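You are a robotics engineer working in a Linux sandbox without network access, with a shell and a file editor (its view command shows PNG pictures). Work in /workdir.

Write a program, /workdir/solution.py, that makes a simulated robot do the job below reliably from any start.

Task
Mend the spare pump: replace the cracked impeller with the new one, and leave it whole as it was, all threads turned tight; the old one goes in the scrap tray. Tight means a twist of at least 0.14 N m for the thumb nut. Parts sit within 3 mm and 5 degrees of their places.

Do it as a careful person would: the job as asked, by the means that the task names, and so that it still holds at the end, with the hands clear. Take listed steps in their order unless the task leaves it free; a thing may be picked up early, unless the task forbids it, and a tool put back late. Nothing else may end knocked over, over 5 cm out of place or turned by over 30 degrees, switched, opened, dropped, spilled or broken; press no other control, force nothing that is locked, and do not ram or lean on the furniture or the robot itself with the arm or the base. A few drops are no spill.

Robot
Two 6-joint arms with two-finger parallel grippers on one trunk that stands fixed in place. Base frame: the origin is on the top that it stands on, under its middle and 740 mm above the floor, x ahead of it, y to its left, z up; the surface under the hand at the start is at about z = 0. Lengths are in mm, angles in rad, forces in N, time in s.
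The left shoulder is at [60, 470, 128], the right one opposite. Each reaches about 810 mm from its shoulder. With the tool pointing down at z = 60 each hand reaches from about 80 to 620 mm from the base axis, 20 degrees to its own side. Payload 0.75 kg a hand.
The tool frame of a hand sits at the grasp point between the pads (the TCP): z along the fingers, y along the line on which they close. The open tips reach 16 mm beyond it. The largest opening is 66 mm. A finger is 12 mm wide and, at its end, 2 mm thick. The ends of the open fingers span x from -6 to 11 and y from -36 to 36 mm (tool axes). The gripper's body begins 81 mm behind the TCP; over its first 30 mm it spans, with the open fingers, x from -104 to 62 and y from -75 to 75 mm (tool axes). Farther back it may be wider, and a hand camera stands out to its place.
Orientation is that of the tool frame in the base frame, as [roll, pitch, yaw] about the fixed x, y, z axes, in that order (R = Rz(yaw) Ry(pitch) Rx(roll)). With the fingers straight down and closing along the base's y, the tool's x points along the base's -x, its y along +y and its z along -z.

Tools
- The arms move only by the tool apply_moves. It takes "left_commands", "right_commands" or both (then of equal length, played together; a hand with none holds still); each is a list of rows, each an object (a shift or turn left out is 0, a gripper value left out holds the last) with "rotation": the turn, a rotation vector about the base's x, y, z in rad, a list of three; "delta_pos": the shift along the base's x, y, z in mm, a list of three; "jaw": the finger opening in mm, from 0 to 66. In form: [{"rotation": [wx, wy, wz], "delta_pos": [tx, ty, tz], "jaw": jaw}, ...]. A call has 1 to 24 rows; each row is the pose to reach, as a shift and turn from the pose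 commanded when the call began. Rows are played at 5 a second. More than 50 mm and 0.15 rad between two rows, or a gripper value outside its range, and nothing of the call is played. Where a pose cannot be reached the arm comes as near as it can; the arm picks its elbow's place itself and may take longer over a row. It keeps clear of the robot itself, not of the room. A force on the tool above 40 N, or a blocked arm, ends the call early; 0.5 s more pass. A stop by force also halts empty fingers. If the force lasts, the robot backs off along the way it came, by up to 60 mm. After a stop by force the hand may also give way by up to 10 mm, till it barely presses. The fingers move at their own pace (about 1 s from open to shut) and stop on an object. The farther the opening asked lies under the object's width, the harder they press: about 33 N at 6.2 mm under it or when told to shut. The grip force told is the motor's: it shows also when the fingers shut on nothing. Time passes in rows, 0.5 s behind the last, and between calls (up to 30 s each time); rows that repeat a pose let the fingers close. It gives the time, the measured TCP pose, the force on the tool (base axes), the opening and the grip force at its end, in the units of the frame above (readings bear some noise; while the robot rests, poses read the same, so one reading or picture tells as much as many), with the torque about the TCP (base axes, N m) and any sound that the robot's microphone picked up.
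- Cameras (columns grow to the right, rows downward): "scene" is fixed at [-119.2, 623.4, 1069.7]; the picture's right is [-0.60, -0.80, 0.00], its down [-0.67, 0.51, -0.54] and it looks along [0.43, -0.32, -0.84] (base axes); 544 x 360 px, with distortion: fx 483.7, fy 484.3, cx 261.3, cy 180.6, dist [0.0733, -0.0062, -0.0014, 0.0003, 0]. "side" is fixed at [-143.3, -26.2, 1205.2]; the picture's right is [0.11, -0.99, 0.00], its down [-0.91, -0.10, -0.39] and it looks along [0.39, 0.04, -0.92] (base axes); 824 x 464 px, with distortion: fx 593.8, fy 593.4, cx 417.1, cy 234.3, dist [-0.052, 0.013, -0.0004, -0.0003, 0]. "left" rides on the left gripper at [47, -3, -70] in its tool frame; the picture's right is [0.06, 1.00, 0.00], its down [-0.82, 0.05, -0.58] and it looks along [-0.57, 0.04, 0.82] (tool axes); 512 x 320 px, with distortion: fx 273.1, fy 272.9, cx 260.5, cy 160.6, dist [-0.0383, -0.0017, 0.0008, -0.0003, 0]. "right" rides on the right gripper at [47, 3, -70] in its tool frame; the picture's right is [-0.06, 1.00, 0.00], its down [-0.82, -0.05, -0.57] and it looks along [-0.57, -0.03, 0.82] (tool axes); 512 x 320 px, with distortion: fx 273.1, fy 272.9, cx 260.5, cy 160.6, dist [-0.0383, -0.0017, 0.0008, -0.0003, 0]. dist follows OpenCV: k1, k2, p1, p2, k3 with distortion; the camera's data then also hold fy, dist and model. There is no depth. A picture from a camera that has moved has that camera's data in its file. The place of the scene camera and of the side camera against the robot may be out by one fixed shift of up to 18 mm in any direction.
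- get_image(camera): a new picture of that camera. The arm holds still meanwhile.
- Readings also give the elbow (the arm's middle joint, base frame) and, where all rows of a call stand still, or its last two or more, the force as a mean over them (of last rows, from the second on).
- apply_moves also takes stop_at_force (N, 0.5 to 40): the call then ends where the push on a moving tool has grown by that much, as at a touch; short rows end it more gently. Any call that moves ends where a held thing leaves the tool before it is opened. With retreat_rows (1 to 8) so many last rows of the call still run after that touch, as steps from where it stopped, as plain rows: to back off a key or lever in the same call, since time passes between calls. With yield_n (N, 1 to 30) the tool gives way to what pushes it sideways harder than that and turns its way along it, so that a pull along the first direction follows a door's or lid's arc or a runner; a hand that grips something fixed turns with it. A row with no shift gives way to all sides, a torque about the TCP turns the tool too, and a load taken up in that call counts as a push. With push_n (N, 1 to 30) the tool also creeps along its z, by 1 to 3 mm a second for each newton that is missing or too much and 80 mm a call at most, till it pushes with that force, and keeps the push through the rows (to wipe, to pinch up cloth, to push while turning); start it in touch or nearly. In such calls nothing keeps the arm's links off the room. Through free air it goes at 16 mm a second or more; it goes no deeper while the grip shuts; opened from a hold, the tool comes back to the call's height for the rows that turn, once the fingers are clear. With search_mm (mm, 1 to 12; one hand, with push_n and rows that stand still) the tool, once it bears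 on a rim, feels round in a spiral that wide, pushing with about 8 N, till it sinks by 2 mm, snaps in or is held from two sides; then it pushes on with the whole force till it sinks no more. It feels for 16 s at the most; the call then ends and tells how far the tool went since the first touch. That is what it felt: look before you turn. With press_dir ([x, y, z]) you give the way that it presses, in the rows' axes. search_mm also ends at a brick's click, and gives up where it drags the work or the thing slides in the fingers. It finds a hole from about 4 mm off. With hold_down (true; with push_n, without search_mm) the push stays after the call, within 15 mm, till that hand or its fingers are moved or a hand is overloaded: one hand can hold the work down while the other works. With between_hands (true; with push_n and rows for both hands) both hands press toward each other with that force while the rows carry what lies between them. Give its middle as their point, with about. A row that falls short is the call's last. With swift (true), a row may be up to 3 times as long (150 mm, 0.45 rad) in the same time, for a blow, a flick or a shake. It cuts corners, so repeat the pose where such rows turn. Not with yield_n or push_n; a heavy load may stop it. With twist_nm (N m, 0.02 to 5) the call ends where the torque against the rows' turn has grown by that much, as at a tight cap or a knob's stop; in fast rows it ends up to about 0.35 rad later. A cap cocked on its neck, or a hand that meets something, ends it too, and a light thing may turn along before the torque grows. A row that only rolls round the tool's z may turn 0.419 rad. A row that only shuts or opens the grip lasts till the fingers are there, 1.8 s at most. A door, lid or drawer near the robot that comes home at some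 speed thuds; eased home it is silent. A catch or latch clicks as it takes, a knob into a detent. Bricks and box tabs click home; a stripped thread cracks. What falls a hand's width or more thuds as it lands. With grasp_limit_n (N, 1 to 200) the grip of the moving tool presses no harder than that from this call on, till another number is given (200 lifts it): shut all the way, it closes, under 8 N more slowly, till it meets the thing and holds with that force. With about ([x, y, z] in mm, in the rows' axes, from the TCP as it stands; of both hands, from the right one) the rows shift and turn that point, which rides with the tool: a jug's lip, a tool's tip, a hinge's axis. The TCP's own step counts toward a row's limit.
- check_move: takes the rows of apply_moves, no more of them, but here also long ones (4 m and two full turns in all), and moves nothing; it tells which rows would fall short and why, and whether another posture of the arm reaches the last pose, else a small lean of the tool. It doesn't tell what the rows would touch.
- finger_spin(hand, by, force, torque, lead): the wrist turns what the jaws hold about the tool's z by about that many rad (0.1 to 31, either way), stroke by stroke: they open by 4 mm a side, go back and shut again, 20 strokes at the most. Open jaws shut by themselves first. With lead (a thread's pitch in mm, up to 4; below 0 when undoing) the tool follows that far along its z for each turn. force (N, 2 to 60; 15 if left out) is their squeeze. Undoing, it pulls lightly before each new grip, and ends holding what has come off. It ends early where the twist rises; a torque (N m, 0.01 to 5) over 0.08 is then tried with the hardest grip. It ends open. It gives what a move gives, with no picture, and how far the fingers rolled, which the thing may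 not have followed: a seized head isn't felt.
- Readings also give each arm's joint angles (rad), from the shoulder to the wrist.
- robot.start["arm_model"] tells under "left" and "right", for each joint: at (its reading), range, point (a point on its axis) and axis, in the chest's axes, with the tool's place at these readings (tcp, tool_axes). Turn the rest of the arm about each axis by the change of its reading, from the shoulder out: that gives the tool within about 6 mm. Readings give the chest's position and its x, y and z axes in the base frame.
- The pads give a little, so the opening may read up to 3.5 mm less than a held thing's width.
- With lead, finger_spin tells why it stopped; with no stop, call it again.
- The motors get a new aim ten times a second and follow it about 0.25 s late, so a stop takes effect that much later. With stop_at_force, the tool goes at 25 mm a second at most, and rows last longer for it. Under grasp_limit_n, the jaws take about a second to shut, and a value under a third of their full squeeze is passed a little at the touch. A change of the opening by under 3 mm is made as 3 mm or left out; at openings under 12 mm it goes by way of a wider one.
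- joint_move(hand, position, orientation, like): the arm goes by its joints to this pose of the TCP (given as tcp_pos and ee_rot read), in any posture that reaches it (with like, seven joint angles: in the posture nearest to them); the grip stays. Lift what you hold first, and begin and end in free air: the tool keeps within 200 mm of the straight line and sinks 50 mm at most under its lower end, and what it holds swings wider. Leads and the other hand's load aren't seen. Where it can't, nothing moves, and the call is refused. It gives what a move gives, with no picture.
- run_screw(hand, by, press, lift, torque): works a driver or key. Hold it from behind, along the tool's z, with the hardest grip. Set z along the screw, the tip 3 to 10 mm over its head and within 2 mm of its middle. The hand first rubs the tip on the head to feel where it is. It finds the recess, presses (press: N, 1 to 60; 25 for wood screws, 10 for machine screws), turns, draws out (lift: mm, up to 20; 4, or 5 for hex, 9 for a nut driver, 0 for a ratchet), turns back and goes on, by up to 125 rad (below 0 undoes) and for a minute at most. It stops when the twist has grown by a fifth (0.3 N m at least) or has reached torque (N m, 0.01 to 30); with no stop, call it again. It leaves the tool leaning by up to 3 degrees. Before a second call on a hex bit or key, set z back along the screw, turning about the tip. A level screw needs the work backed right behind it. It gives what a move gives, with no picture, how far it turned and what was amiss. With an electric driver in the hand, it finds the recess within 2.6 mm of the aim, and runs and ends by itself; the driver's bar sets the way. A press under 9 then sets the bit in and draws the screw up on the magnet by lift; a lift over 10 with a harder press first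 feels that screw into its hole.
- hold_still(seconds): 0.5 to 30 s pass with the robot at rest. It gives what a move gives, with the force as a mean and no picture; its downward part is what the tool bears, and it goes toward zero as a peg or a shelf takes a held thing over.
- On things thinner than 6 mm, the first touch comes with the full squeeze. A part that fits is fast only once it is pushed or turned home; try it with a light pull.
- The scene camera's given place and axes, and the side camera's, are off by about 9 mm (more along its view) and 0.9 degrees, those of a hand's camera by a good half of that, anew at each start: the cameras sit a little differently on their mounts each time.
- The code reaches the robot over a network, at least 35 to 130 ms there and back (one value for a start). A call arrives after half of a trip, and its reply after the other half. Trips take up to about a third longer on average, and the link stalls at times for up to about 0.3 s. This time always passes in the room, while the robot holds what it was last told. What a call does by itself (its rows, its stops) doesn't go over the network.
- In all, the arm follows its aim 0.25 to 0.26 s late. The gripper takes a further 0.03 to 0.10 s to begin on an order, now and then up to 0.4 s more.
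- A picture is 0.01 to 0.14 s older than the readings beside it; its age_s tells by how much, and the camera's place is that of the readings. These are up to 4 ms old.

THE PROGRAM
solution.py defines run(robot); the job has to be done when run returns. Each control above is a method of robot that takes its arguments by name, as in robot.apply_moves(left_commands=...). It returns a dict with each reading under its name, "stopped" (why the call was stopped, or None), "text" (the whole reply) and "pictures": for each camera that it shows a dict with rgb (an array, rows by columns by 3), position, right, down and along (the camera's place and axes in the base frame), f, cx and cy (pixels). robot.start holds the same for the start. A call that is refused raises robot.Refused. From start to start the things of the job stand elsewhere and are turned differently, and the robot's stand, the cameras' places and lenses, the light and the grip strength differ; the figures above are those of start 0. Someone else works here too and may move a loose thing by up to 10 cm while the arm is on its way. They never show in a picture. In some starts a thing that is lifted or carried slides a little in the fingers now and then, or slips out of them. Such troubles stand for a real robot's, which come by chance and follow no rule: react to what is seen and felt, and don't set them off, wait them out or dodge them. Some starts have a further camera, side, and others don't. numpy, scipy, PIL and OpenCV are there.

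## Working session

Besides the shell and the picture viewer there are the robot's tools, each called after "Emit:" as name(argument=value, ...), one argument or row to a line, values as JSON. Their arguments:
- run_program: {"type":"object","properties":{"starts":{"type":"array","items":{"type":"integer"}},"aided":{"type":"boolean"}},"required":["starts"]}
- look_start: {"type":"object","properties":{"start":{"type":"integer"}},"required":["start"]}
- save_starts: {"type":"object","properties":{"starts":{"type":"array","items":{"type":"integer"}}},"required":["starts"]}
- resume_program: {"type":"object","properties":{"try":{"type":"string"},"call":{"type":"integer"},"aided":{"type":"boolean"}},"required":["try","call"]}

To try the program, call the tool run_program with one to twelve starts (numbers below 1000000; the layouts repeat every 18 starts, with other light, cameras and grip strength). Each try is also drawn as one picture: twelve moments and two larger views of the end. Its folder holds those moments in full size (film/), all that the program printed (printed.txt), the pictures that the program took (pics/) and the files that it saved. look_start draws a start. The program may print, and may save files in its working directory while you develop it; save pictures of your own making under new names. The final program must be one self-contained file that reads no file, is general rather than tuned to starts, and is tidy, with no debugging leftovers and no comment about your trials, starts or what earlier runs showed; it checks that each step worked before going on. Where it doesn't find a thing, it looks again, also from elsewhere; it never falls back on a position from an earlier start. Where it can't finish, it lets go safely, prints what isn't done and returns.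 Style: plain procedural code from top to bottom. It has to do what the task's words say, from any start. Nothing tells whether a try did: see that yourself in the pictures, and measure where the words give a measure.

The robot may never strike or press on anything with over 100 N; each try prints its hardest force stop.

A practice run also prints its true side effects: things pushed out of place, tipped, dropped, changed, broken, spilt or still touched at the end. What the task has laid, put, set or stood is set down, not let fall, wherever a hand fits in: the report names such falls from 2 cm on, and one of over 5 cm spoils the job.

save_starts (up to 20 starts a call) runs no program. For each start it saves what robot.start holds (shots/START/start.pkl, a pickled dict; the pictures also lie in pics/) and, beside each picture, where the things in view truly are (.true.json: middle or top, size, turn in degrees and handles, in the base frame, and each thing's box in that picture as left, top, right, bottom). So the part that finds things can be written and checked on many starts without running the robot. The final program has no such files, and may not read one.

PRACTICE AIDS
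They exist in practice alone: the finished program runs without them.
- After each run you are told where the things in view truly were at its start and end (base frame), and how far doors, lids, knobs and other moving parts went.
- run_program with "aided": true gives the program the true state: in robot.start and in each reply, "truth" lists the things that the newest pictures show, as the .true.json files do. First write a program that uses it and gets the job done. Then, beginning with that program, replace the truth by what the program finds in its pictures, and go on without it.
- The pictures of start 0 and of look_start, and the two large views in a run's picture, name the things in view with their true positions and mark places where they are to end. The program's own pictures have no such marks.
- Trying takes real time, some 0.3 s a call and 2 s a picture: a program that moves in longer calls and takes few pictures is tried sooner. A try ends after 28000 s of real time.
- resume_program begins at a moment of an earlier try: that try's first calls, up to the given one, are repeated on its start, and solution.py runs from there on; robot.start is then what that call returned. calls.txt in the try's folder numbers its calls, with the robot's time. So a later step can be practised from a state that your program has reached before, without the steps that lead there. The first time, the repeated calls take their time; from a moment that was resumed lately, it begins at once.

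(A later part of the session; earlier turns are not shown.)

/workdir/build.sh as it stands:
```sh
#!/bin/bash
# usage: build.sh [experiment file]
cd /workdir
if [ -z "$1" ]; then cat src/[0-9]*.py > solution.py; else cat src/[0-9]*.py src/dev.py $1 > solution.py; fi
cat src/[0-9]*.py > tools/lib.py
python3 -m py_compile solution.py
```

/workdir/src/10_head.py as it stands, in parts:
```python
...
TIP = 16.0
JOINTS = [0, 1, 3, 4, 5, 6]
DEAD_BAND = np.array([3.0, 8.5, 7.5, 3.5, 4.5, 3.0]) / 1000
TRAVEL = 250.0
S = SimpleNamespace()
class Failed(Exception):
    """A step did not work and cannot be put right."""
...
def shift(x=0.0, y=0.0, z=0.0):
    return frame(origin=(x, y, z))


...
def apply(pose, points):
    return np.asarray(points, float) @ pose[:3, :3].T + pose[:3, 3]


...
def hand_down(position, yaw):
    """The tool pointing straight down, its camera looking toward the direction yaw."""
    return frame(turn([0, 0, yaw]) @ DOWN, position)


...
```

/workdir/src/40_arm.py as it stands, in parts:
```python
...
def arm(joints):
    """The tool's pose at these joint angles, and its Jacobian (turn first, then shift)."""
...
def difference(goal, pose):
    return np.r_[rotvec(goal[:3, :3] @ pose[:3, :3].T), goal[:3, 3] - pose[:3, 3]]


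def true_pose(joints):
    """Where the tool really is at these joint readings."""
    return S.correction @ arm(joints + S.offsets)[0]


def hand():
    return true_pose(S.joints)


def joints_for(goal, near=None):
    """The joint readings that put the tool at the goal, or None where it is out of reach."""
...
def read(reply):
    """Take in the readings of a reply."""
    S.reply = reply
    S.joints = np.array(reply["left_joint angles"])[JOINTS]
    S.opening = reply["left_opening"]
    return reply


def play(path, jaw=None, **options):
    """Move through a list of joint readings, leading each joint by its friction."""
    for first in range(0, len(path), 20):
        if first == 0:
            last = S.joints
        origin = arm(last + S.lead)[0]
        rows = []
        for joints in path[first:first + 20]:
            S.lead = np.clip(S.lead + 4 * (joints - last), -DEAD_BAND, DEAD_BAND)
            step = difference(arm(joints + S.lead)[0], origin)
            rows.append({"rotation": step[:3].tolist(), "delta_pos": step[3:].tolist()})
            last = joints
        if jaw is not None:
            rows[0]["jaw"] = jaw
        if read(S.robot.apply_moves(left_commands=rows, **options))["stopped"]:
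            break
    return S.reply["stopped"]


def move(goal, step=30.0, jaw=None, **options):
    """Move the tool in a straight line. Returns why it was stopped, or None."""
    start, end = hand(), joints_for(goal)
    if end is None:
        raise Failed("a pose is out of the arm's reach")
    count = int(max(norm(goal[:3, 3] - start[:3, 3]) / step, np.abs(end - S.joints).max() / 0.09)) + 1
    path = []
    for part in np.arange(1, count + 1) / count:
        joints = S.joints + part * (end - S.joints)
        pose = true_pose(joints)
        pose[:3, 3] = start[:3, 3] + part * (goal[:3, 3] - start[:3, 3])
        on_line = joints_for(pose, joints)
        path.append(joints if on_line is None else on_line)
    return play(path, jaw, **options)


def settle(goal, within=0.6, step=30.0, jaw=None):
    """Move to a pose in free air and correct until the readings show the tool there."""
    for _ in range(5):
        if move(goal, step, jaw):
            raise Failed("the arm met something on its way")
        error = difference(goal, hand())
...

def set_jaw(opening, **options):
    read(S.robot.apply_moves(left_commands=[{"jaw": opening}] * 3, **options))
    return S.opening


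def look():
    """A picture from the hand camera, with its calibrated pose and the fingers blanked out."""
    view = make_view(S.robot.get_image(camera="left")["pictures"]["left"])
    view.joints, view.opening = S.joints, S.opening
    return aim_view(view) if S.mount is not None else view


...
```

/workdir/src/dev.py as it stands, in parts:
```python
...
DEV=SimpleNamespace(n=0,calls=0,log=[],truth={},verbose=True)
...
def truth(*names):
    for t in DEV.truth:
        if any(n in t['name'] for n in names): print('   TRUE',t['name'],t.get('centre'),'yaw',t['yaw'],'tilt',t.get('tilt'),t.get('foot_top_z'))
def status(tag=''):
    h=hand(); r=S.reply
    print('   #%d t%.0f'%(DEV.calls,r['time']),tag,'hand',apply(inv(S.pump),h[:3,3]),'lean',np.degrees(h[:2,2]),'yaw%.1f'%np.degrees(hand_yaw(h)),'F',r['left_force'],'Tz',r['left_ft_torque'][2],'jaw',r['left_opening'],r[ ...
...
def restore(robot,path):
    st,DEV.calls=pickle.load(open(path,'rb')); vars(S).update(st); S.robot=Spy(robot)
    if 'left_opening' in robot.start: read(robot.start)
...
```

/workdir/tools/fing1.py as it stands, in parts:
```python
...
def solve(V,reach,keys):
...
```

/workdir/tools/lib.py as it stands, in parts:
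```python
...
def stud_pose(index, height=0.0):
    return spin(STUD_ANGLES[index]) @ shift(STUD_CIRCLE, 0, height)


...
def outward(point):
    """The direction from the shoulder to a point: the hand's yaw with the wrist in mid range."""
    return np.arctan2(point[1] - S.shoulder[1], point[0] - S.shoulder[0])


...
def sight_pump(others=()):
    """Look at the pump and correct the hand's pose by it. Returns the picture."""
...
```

View /workdir/view/a.png

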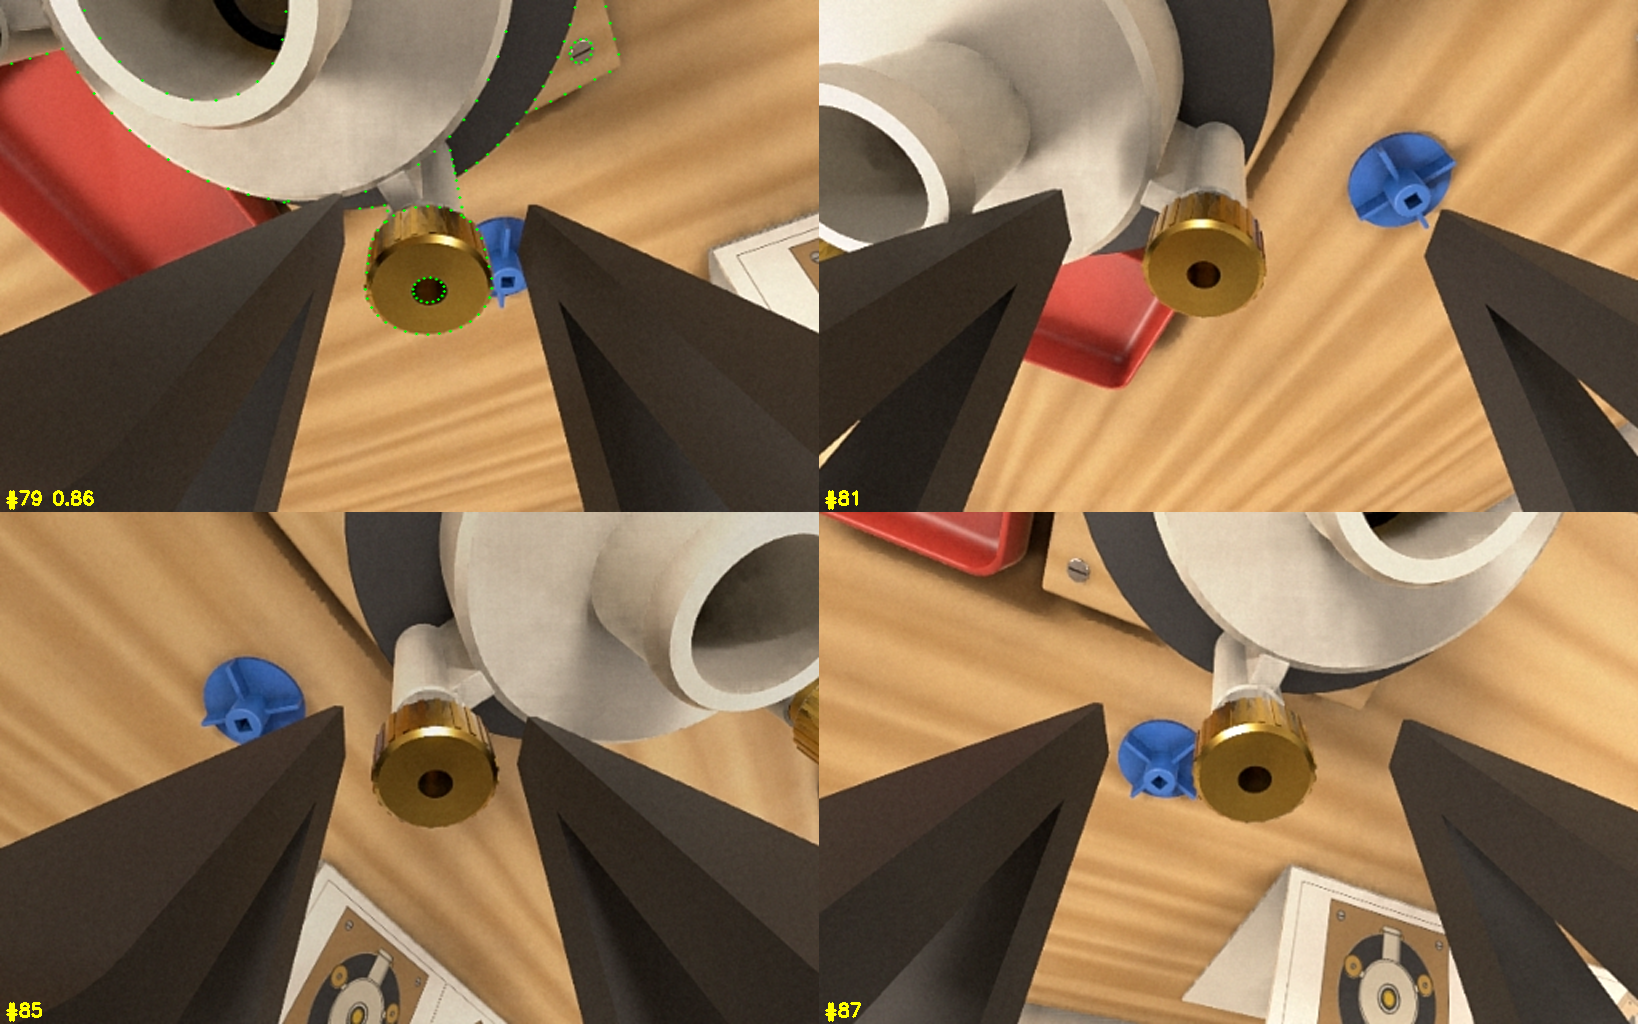

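```bash
cd /workdir; python3 - <<'E'
s=open('src/40_arm.py').read()
a=s.index('def play('); b=s.index('def set_jaw')
s=s[:a]+'''def play(path, jaw=None, **options):
    """Move through a list of joint readings, leading each joint by its friction."""
    last = S.joints
    for first in range(0, len(path), 20):
        origin = arm(last + S.lead)[0]
        rows = []
        for joints in path[first:first + 20]:
            S.lead = np.clip(S.lead + 3 * (joints - last), -DEAD_BAND, DEAD_BAND)
            step = difference(arm(joints + S.lead)[0], origin)
            rows.append({"rotation": step[:3].tolist(), "delta_pos": step[3:].tolist()})
            last = joints
        if jaw is not None:
            rows[0]["jaw"] = jaw
        if read(S.robot.apply_moves(left_commands=rows, **options))["stopped"]:
            break
    return S.reply["stopped"]


def move(goal, step=30.0, jaw=None, **options):
    """Move the tool in a straight line. Returns why it was stopped, or None."""
    start, end = hand(), joints_for(goal)
    if end is None:
        raise Failed("a pose is out of the arm's reach")
    count = int(max(norm(goal[:3, 3] - start[:3, 3]) / step, np.abs(end - S.joints).max() / 0.09)) + 1
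    path = []
    for part in np.arange(1, count + 1) / count:
        joints = S.joints + part * (end - S.joints)
        pose = true_pose(joints)
        pose[:3, 3] = start[:3, 3] + part * (goal[:3, 3] - start[:3, 3])
        on_line = joints_for(pose, joints)
        path.append(joints if on_line is None else on_line)
    return play(path, jaw, **options)


def trim(goal, within=0.4, depth=TIP):
    """Bring the point this deep along the fingers over its goal, by the joints that stick least."""
    for _ in range(6):
        error = difference(goal @ shift(z=depth), hand() @ shift(z=depth))
        if norm(error[3:5]) < within and abs(error[2]) < 0.01:
            break
        jacobian = arm(S.joints + S.offsets)[1]
        jacobian[3:] += np.cross(jacobian[:3].T, depth * hand()[:3, 2]).T
        step = np.zeros(6)
        step[[0, 4, 5]] = np.linalg.solve(jacobian[2:5, [0, 4, 5]], error[2:5])
        play([S.joints + np.clip(step, -0.03, 0.03) * (np.abs(step) > 0.0006)])


def settle(goal, within=0.4, step=30.0, jaw=None):
    """Move to a pose in free air and correct until the readings show the tool there."""
    for _ in range(4):
        if move(goal, step, jaw):
            raise Failed("the arm met something on its way")
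        error = difference(goal, hand())
        if norm(error[3:]) < max(within, 2.0) and abs(error[5]) < max(within, 1.0) and norm(error[:3]) < 0.02:
            break
    if within < 2:
        trim(goal, within)


def roll(angle, rise=0.0, pace=0.13, **options):
    """Turn the wrist alone, clockwise from above, while the hand rises by so much."""
    lift = np.linalg.solve(arm(S.joints + S.offsets)[1], [0, 0, 0, 0, 0, rise])
    count = int(abs(angle) / pace) + 1
    return play([S.joints + (lift - [0, 0, 0, 0, 0, angle]) * k / count for k in range(1, count + 1)], **options)


'''+s[b:]
s=s.replace("[0, 0, 0, 0, 0, angle]","np.array([0, 0, 0, 0, 0, angle])")
open('src/40_arm.py','w').write(s)
s=open('src/10_head.py').read()
s=s.replace("[3.0, 8.5, 7.5, 3.5, 4.5, 3.0]","[2.0, 6.5, 6.0, 2.5, 3.5, 2.0]")
open('src/10_head.py','w').write(s)
E
cat > src/x1.py <<'E'
@guarded
def run(robot):
    restore(robot,'/workdir/runs/006_start0/ck_cal.pkl')
    global play
    _play=play
    def play(path,jaw=None,**o):
        q0=S.joints; r=_play(path,jaw,**o)
        if len(path)<4 and DEV.verbose: print('      want',((path[-1]-q0)*1000).round(0),'got',((S.joints-q0)*1000).round(0))
        return r
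    nut=apply(S.pump@stud_pose(0),[0,0,0]); yaw=outward(nut)-2.6
    for z in(170,145,145):
        settle(hand_down([nut[0],nut[1],z],yaw),jaw=30); status(); sight_pump(); status()
    DEV.verbose=False
    settle(hand_down([nut[0],nut[1],145],outward(nut)-2.85))
    for k in range(7):
        set_jaw(0); status('grip')
        for j in range(3):
            roll(-1.9,0.3); status('turn')
        look(); truth('nut')
        if k>=3:
            h=hand(); move(shift(z=8)@h,step=2); status('pull'); look(); truth('nut')
            if hand()[2,3]>h[2,3]+5: break
            move(h)
        set_jaw(30)
        try: roll(5.7,pace=0.4)
        except robot.Refused as e: print('refused',e); roll(5.7)
        status('back')
        settle(hand_down([nut[0],nut[1],145+0.9*(k+1)],outward(nut)-2.85)); status('set')
E
./build.sh src/x1.py
```

```text
(no output)
```

Emit:
resume_program(
  try="006_start0",
  call=17,
  aided=true,
)

```text
start 0: the program ran to its end; ended at 217 s after 128 calls; force stops 0; side effects: none; picture: runs/007_start0/film.png
truly, at the start (base frame, mm): new impeller middle [397.0, 198.0, 11.0], turned -115.0 degrees; pump housing middle [245.0, 200.0, 117.0], turned -90.0 degrees; thumb nut middle [298.0, 200.0, 132.0], turned -90.0 degrees; thumb nut middle [230.0, 244.0, 132.0], turned -90.0 degrees; thumb nut middle [230.0, 156.0, 132.0], turned -90.0 degrees; scrap top [259.0, 66.0, 4.0], turned 178.0 degrees; leaflet middle [554.0, 503.0, 133.0], turned -94.0 degrees; scrap tray middle [259.0, 66.0, 14.0], turned 178.0 degrees
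truly, at the end (base frame, mm): new impeller middle [397.0, 198.0, 11.0], turned -115.0 degrees; pump housing middle [245.0, 200.0, 117.0], turned -90.0 degrees; thumb nut middle [431.0, 293.0, 11.0], turned -173.0 degrees; thumb nut middle [230.0, 244.0, 132.0], turned -90.0 degrees; thumb nut middle [230.0, 156.0, 132.0], turned -90.0 degrees; scrap top [259.0, 66.0, 4.0], turned 178.0 degrees; scrap tray middle [259.0, 66.0, 14.0], turned 178.0 degrees; leaflet middle [554.0, 503.0, 133.0], turned -94.0 degrees
117 t171 grip hand [ 47.94   0.18 147.59] lean [0.09 0.31] yaw145.8 F [-0.3, 1.9, -0.1] Tz -0.06 jaw 19.4 33.1
   #118 t174 turn hand [ 47.73   0.9  147.73] lean [0.34 2.02] yaw-105.5 F [-1.1, 2.6, -1.7] Tz -0.05 jaw 19.4 33.2
   #119 t178 turn hand [ 46.33  -0.44 147.8 ] lean [0.16 3.8 ] yaw3.4 F [-2.6, 3.4, -0.9] Tz -0.06 jaw 19.6 32.6
   #120 t182 turn hand [ 47.09  -0.88 147.96] lean [0.2  5.45] yaw111.7 F [1.0, 0.8, -3.9] Tz -0.05 jaw 19.4 32.8
   TRUE thumb nut [298.0, 200.0, 136.0] yaw 68.0 tilt 0 [128.0, 144.0]
   TRUE thumb nut [230.0, 244.0, 132.0] yaw -90.0 tilt 0 [124.0, 140.0]
   TRUE thumb nut [230.0, 156.0, 132.0] yaw -90.0 tilt 0 [124.0, 140.0]
   #122 t184 pull hand [ 47.44  -1.27 148.49] lean [-0.21  6.  ] yaw112.1 F [3.4, -2.2, -22.6] Tz -0.06 jaw 19.4 32.8
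   TRUE thumb nut [298.0, 200.0, 136.0] yaw 69.0 tilt 0 [128.0, 144.0]
   TRUE thumb nut [230.0, 244.0, 132.0] yaw -90.0 tilt 0 [124.0, 140.0]
   TRUE thumb nut [230.0, 156.0, 132.0] yaw -90.0 tilt 0 [124.0, 140.0]
   #126 t189 back hand [ 45.84  -0.32 153.4 ] lean [0.61 5.86] yaw145.4 F [2.8, -3.8, 1.1] Tz 0.04 jaw 30.4 0.1
   #128 t191 set hand [ 47.73  -0.2  151.15] lean [ 0.06 -0.01] yaw145.9 F [2.8, -4.6, 0.6] Tz 0.01 jaw 30.4 0.1
   #129 t193 grip hand [ 47.51   0.07 150.57] lean [0.02 0.04] yaw146.1 F [3.6, -5.4, 1.2] Tz 0.0 jaw 19.4 33.1
   #130 t196 turn hand [ 47.21   0.85 151.65] lean [0.18 1.68] yaw-105.4 F [0.0, 0.9, -7.4] Tz -0.08 jaw 19.4 33.1
   #131 t200 turn hand [ 45.51   0.29 154.9 ] lean [-0.2   2.96] yaw3.5 F [-2.4, 1.3, -2.6] Tz -0.02 jaw 19.6 33.0
   #132 t204 turn hand [ 46.7    1.7  156.55] lean [-0.6   4.26] yaw112.6 F [-3.0, 4.4, -1.2] Tz 0.01 jaw 19.4 33.4
   TRUE thumb nut [297.0, 204.0, 142.0] yaw 37.0 tilt 6 [132.0, 151.0]
   TRUE thumb nut [230.0, 244.0, 132.0] yaw -90.0 tilt 0 [124.0, 140.0]
   TRUE thumb nut [230.0, 156.0, 132.0] yaw -90.0 tilt 0 [124.0, 140.0]
   #134 t205 pull hand [ 47.24   0.48 161.38] lean [-0.75  4.29] yaw112.8 F [-0.9, 0.4, -3.7] Tz -0.02 jaw 19.4 32.8
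   TRUE thumb nut [298.0, 202.0, 147.0] yaw 37.0 tilt 6 [137.0, 156.0]
   TRUE thumb nut [230.0, 244.0, 132.0] yaw -90.0 tilt 0 [124.0, 140.0]
   TRUE thumb nut [230.0, 156.0, 132.0] yaw -90.0 tilt 0 [124.0, 140.0]
   #137 apply_moves | None | heard: thud
   #138 t211 back hand [ 48.19   2.52 153.84] lean [-0.27  5.5 ] yaw146.0 F [2.5, -4.8, 0.2] Tz 0.02 jaw 30.4 0.1
   #145 t217 set hand [ 47.84   0.14 151.46] lean [-0.02 -0.44] yaw145.9 F [3.4, -4.1, -1.4] Tz 0.0 jaw 30.4 0.0
```

```bash
cd /workdir; grep -v TRUE runs/007_start0/printed.txt | head -62 | cut -c1-150
```

```text
      want [ -49.   26.  199.  -19. -246.  -40.] got [ -45.   17.  199.  -19. -241.  -42.]
      want [-4.  9. -0.  0. -5.  2.] got [ -7.   9.   3.   2. -12.   0.]
      want [ 3. -0. -3. -2.  7.  2.] got [ 2.  4. -2.  0. 12.  4.]
      want [ 1. -4. -1. -2. -5. -2.] got [ 0.  0. -7. -2. -4.  0.]
      want [ 1.  0.  0.  0.  7. -2.] got [ 0. -2.  0.  0.  0. -7.]
      want [1. 0. 0. 0. 7. 5.] got [ 3.  0. -1. -3.  9. 12.]
   #23 t36  hand [ 47.86   0.   171.21] lean [-0.05  0.34] yaw160.5 F [0.7, -1.2, -2.2] Tz -0.02 jaw 29.9 0.1
   #24 pump fit 0.90 [-0.01 -0.22  0.06] [ 1.55 -0.98 -0.16]
   #24 t36  hand [ 46.47   0.88 171.19] lean [-0.27  0.35] yaw160.4 F [0.7, -1.2, -2.2] Tz -0.02 jaw 29.9 0.1
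      want [ -2.  20.  65.   0. -92.  -5.] got [ -3.  12.  71.   3. -93. -10.]
      want [ 1.  8. -6. -3.  1.  5.] got [ 0.  9. -3. -3.  0.  1.]
      want [ 1. -1. -3.  0.  1.  4.] got [ 2.  0. -4.  0.  0. 11.]
      want [-1.  0.  0.  0.  2. -7.] got [ 0.  0. -2. -4.  0.  0.]
      want [ 1.  0.  0.  0.  5. -3.] got [ 0.  0. -1.  6.  7. -9.]
      want [-2.  0.  0.  0. -1.  1.] got [0. 0. 0. 0. 2. 0.]
      want [-2.  0.  0.  0. -3.  1.] got [ 0.  0.  0.  0. -5.  0.]
      want [-2.  0.  0.  0.  2.  1.] got [ 0.  0.  0. -4.  0.  5.]
      want [ 0.  0.  0.  0.  2. -1.] got [-6.  0.  0.  4.  3. -7.]
   #33 t44  hand [ 49.03   1.12 145.66] lean [-0.21  0.1 ] yaw160.3 F [-2.6, 3.2, -2.0] Tz 0.01 jaw 29.9 0.1
   #34 pump fit 0.89 [-0.03  0.07  0.07] [-0.03  0.31  0.17]
   #34 t44  hand [ 49.04   0.74 145.55] lean [-0.14  0.13] yaw160.3 F [-2.6, 3.2, -2.0] Tz 0.01 jaw 29.9 0.1
      want [ 4. -2.  4. -0. -6.  4.] got [ 7.  0.  1. -2.  0.  9.]
      want [-2.  0.  0.  0. -1. -4.] got [ 0.  0.  2. -2. -1.  0.]
      want [-1.  0.  0.  0. -3. -2.] got [-1.  0.  0.  0.  0. -3.]
      want [ 0.  0.  0.  0. -3.  1.] got [ -2.   0.   5.   0. -12.   0.]
      want [2. 0. 0. 0. 2. 1.] got [0. 0. 0. 0. 8. 0.]
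      want [ 2.  0.  0.  0. -6.  1.] got [ 0.  0.  0.  0. -3. -4.]
      want [ 2.  0.  0.  0. -3.  5.] got [ 2.  0.  0.  0. -7.  2.]
   #41 t50  hand [ 48.45  -0.78 143.24] lean [ 0.29 -0.04] yaw160.1 F [1.2, -1.2, 0.8] Tz 0.03 jaw 29.9 0.2
   #42 pump fit 0.91 [-0.03  0.04 -0.07] [-0.29 -0.51  0.18]
   #42 t50  hand [ 48.71  -0.21 143.09] lean [ 0.33 -0.01] yaw160.2 F [1.2, -1.2, 0.8] Tz 0.03 jaw 29.9 0.2
   #47 t55 grip hand [ 47.32   0.36 144.11] lean [0.24 0.29] yaw146.2 F [4.5, -3.9, 0.1] Tz -0.02 jaw 19.8 33.5
   #48 t58 turn hand [ 46.9    0.43 144.39] lean [0.84 1.46] yaw-105.1 F [2.2, -1.4, -2.1] Tz -0.05 jaw 19.8 32.9
   #49 t62 turn hand [ 46.66  -0.23 144.87] lean [0.9  2.15] yaw3.8 F [2.6, -1.6, -1.0] Tz -0.04 jaw 19.8 33.3
   #50 t66 turn hand [ 47.74  -0.24 145.25] lean [0.87 2.71] yaw112.3 F [2.0, -1.1, -3.0] Tz -0.07 jaw 19.8 33.2
   #53 t71 back hand [ 45.25  -0.51 142.94] lean [0.43 4.2 ] yaw145.9 F [3.4, -3.1, 0.3] Tz -0.01 jaw 29.9 0.0
   #60 t77 set hand [ 48.12   0.7  144.92] lean [ 0.04 -0.24] yaw146.0 F [1.8, -3.2, -0.3] Tz -0.02 jaw 29.9 0.2
   #61 t78 grip hand [ 48.12   0.7  144.92] lean [ 0.04 -0.24] yaw146.0 F [1.1, -3.0, 0.4] Tz 0.03 jaw 19.8 32.6
   #62 t82 turn hand [ 47.76   1.   145.36] lean [0.13 1.64] yaw-105.2 F [-2.0, 0.8, -2.9] Tz -0.05 jaw 19.8 33.2
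   #63 t85 turn hand [ 46.3    0.13 146.39] lean [-0.44  3.15] yaw3.1 F [-2.4, 2.5, -2.6] Tz -0.07 jaw 20.0 33.4
   #64 t89 turn hand [ 47.55  -1.08 146.96] lean [-0.87  4.62] yaw112.0 F [0.3, 0.0, -1.6] Tz -0.02 jaw 19.8 32.6
   #67 t94 back hand [ 49.55  -1.01 147.33] lean [-0.79  5.61] yaw146.0 F [3.9, -3.9, 0.4] Tz 0.03 jaw 29.7 0.1
   #71 t97 set hand [ 47.93   0.33 148.02] lean [-0.23 -0.09] yaw145.8 F [0.5, -0.1, -2.2] Tz -0.04 jaw 29.7 0.0
   #72 t99 grip hand [ 47.92   0.34 148.39] lean [-0.19 -0.14] yaw145.8 F [2.1, -1.7, 0.2] Tz 0.0 jaw 19.8 33.0
   #73 t102 turn hand [ 47.25   0.61 148.4 ] lean [-0.3   1.38] yaw-105.6 F [0.1, 1.9, -1.6] Tz -0.08 jaw 19.8 33.0
   #74 t106 turn hand [ 46.6   -0.12 149.46] lean [-0.53  2.43] yaw3.0 F [-1.4, 2.1, -1.8] Tz -0.05 jaw 19.8 33.0
   #75 t110 turn hand [ 47.78  -0.48 149.42] lean [-0.77  3.35] yaw112.1 F [-0.5, 1.8, -1.0] Tz 0.0 jaw 19.6 32.7
   #78 t115 back hand [ 47.95  -0.41 152.47] lean [-0.93  3.8 ] yaw145.9 F [0.7, -2.1, 0.5] Tz -0.01 jaw 30.6 0.0
   #87 t122 set hand [ 48.25  -0.2  149.26] lean [0.18 0.02] yaw145.9 F [1.6, -1.9, -1.7] Tz -0.03 jaw 30.6 0.0
   #88 t124 grip hand [ 47.99   0.1  149.26] lean [0.11 0.11] yaw146.0 F [3.3, -3.4, -1.4] Tz 0.0 jaw 19.4 32.7
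   #89 t127 turn hand [ 47.51   1.31 149.96] lean [0.24 1.51] yaw-105.5 F [1.2, 0.5, -5.2] Tz -0.08 jaw 19.4 33.1
   #90 t131 turn hand [ 45.5   -0.26 150.78] lean [0.13 2.71] yaw3.3 F [-1.2, 1.1, -2.8] Tz -0.04 jaw 19.4 33.1
   #91 t134 turn hand [ 47.73  -1.25 151.69] lean [0.29 3.49] yaw112.1 F [3.1, -1.8, -3.6] Tz -0.01 jaw 19.4 32.7
   #93 t136 pull hand [ 47.56  -0.69 152.49] lean [-0.11  4.12] yaw112.2 F [3.1, -2.7, -21.4] Tz -0.02 jaw 19.4 33.7
   #97 t142 back hand [ 44.27  -0.9  155.21] lean [0.46 4.22] yaw145.6 F [3.3, -3.9, 1.2] Tz 0.01 jaw 30.4 0.1
   #99 t144 set hand [ 48.21   0.07 149.32] lean [-0.17  0.18] yaw145.8 F [3.3, -3.3, -0.5] Tz -0.01 jaw 30.4 0.0
   #100 t145 grip hand [ 47.66   0.12 149.33] lean [-0.32  0.2 ] yaw145.7 F [5.5, -6.0, -0.3] Tz -0.02 jaw 19.4 32.7
   #101 t149 turn hand [ 47.33   0.94 149.24] lean [-0.35  2.07] yaw-105.7 F [0.4, 0.8, -2.0] Tz -0.05 jaw 19.4 32.6
   #102 t152 turn hand [ 46.6   -0.2  150.49] lean [-0.54  3.29] yaw3.0 F [1.8, -1.4, -1.5] Tz -0.07 jaw 19.6 33.2
   #103 t156 turn hand [ 47.32  -0.59 151.42] lean [-0.89  4.18] yaw111.6 F [2.4, -1.2, -3.0] Tz -0.05 jaw 19.4 33.2
   #105 t158 pull hand [ 47.53  -0.81 151.72] lean [-1.56  5.04] yaw112.2 F [2.0, -0.5, -22.6] Tz -0.07 jaw 19.4 33.1
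   #109 t164 back hand [ 46.28  -0.26 154.77] lean [-0.38  4.83] yaw145.4 F [4.0, -3.5, 0.6] Tz 0.04 jaw 30.4 0.0
```

```bash
cd /workdir; cat > src/x1.py <<'E'
@guarded
def run(robot):
    restore(robot,'/workdir/runs/006_start0/ck_cal.pkl')
    settle(hand_down([298,200,200],-0.5),5)
    for name,j,d in(('j5',4,0.002),('j1',0,0.0012),('j6',5,0.002)):
        q0=S.joints.copy(); rows=[]
        for sgn,n in((1,10),(-1,14)):
            for k in range(n):
                e=np.zeros(6); e[j]=sgn*d
                st=difference(arm(S.joints+e)[0],arm(S.joints)[0])
                read(S.robot.apply_moves(left_commands=[{'rotation':st[:3].tolist(),'delta_pos':st[3:].tolist()}]))
                rows.append((S.joints-q0)*1000)
        print(name); 
        for r in np.array(rows).T: print(' '.join('%3.0f'%v for v in r))
    print('hold')
    q0=S.joints.copy(); rows=[]
    for k in range(10):
        read(S.robot.apply_moves(left_commands=[{}]*(1+k%3*2))); rows.append((S.joints-q0)*1000)
    for r in np.array(rows).T: print(' '.join('%3.0f'%v for v in r))
    print(S.robot.check_move(left_commands=[{'delta_pos':[0,0,10]}]))
    print(S.robot.check_move(left_commands=[{'delta_pos':[600,0,10]}]))
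E
./build.sh src/x1.py
```

```text
(no output)
```

Emit:
resume_program(
  try="006_start0",
  call=17,
)

```text
start 0: the program ran to its end; ended at 109 s after 87 calls; force stops 0; side effects: none; picture: runs/008_start0/film.png
truly, at the start (base frame, mm): new impeller middle [397.0, 198.0, 11.0], turned -115.0 degrees; pump housing middle [245.0, 200.0, 117.0], turned -90.0 degrees; thumb nut middle [298.0, 200.0, 132.0], turned -90.0 degrees; thumb nut middle [230.0, 244.0, 132.0], turned -90.0 degrees; thumb nut middle [230.0, 156.0, 132.0], turned -90.0 degrees; scrap top [259.0, 66.0, 4.0], turned 178.0 degrees; leaflet middle [554.0, 503.0, 133.0], turned -94.0 degrees; scrap tray middle [259.0, 66.0, 14.0], turned 178.0 degrees
truly, at the end (base frame, mm): new impeller middle [397.0, 198.0, 11.0], turned -115.0 degrees; pump housing middle [245.0, 200.0, 117.0], turned -90.0 degrees; thumb nut middle [298.0, 200.0, 132.0], turned -90.0 degrees; thumb nut middle [230.0, 244.0, 132.0], turned -90.0 degrees; thumb nut middle [230.0, 156.0, 132.0], turned -90.0 degrees; cracked impeller middle [250.0, 200.0, 96.0], turned -90.0 degrees; scrap top [259.0, 66.0, 4.0], turned 178.0 degrees; scrap tray middle [259.0, 66.0, 14.0], turned 178.0 degrees; leaflet middle [554.0, 503.0, 133.0], turned -94.0 degrees
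9 -10 -10 -10 -10 -10 -10 -10 -10 -10 -10 -10 -10 -10
  0   2   6   6   6   6   6   7   7  11  11  11  11  11  11  11  11  11  11  11   9   9   9   9
  2   2   2   2   3   3   3   3   5   5   5   5   5   5   5   5   5   5   5   5   5   5   5   5
 -1  -1  -1  -1   2   2   2   2   2   2   2   2   2   2   2   2   2   2   2  -6  -6  -6  -6  -6
  0   0   0   0  -1  -1  -1  -1  -1  -1  -1  -1  -1  -1  -1  -1  -3  -3  -3  -3  -3  -3  -3  -3
j1
  0   0   0   0   0   0   0   1   1   5   5   5   5   5   5   3   3   3   3   1   1   1   0   0
  0   0   0   0   0   0   0  -2  -2  -2  -2  -2  -2  -2  -2  -2  -2  -2  -2  -2  -2  -2  -2  -2
  0   0  -2  -2  -2  -2  -2  -2  -2  -2  -2  -2  -2   0   0   0  -2  -2  -2  -2  -2  -3  -3  -3
  0   2   2   2   2   2   2   4   4   4   4   4   4   4   4   2   2   2   2   2   2   2   2   0
  0  -4  -4  -4  -4  -6  -6  -9  -9  -9  -9  -9  -9  -9  -9  -9  -7  -7  -7  -7  -7  -7  -7  -7
  0   0   0   0   0   0   0   0   0  -2  -2   0  -4  -4  -4   0   0   0   0   0   0   0  -2   3
j6
  0   0  -4  -4  -5  -5  -5  -5  -5  -5  -5  -5  -5  -5  -5  -5  -5  -5  -5  -5  -5  -5  -5  -5
  0   0   0   0   0   0   0  -2  -2  -2  -2  -2  -2  -2  -2  -2  -2  -2  -2  -2  -2  -2  -2  -2
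  0   0   0   0   1   1   1   3   3   3   3   3   3   3   3   3   3   3   3   3   3   3   3   1
  0   0   2   4   4   0  -2   2   2   2   2   2   2   2   0   0   0   4   4   2   2   2   0   0
  0   0   0   0   0  -2  -4  -4  -4  -4  -4  -4  -4  -4  -4  -4  -4  -4  -4  -2  -2  -2   0   0
  0   0   0   0   0   6   7  11  11  11  11  11  11  11  11  11  11   0   0   0   0   0  -5  -5
hold
  0   0   0   0   0   0   0   0   0   0
  0   0   0   0   0   0   0   0   0   0
  0   0   0   0   0   0   2   2   2   2
  0   0   0   0   0   0   0   0   0   0
  0   0   0   0   0   0   0   0   0   0
 -2  -2  -2  -2  -2  -2  -2  -2  -2  -2
   #103 check_move | None | every row is in reach
{'stopped': None, 'text': 'every row is in reach', 'every row is in reach': '', 'pictures': {}}
   #104 check_move | None | left hand would fall short: row 1 (row 1: the arm is stretched; short by 370.0 mm and 0.0 rad; no clear posture reaches the last pose from here)
{'stopped': None, 'text': 'left hand would fall short: row 1 (row 1: the arm is stretched; short by 370.0 mm and 0.0 rad; no clear posture reaches the last pose from here)', 'left hand would fall short': 'row 1 (row 1: the arm is stretched; short by 370.0 mm and 0.0 rad; no clear posture reaches the last pose from here)', 'pictures': {}}
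```

```bash
cd /workdir; ls; ls src tools runs; cat build.sh; wc -l src/*
```

```text
__pycache__
build.sh
pics
runs
shots
solution.py
src
start0
tools
view
runs:
002_start1
003_start0
004_start0
005_start0
005_start3
006_start0
007_start0
008_start0

src:
10_head.py
20_vision.py
30_shapes.py
40_arm.py
50_calib.py
dev.py
x1.py

tools:
Ts.pkl
base.py
fing1.py
fric.py
geo1.py
kin1.py
lib.py
sheet.py
show.py
t_cand.py
vis.py
#!/bin/bash
# usage: build.sh [experiment file]
cd /workdir
if [ -z "$1" ]; then cat src/[0-9]*.py > solution.py; else cat src/[0-9]*.py src/dev.py $1 > solution.py; fi
cat src/[0-9]*.py > tools/lib.py
python3 -m py_compile solution.py
   83 src/10_head.py
  177 src/20_vision.py
   53 src/30_shapes.py
  148 src/40_arm.py
  206 src/50_calib.py
   54 src/dev.py
   21 src/x1.py
  742 total
```

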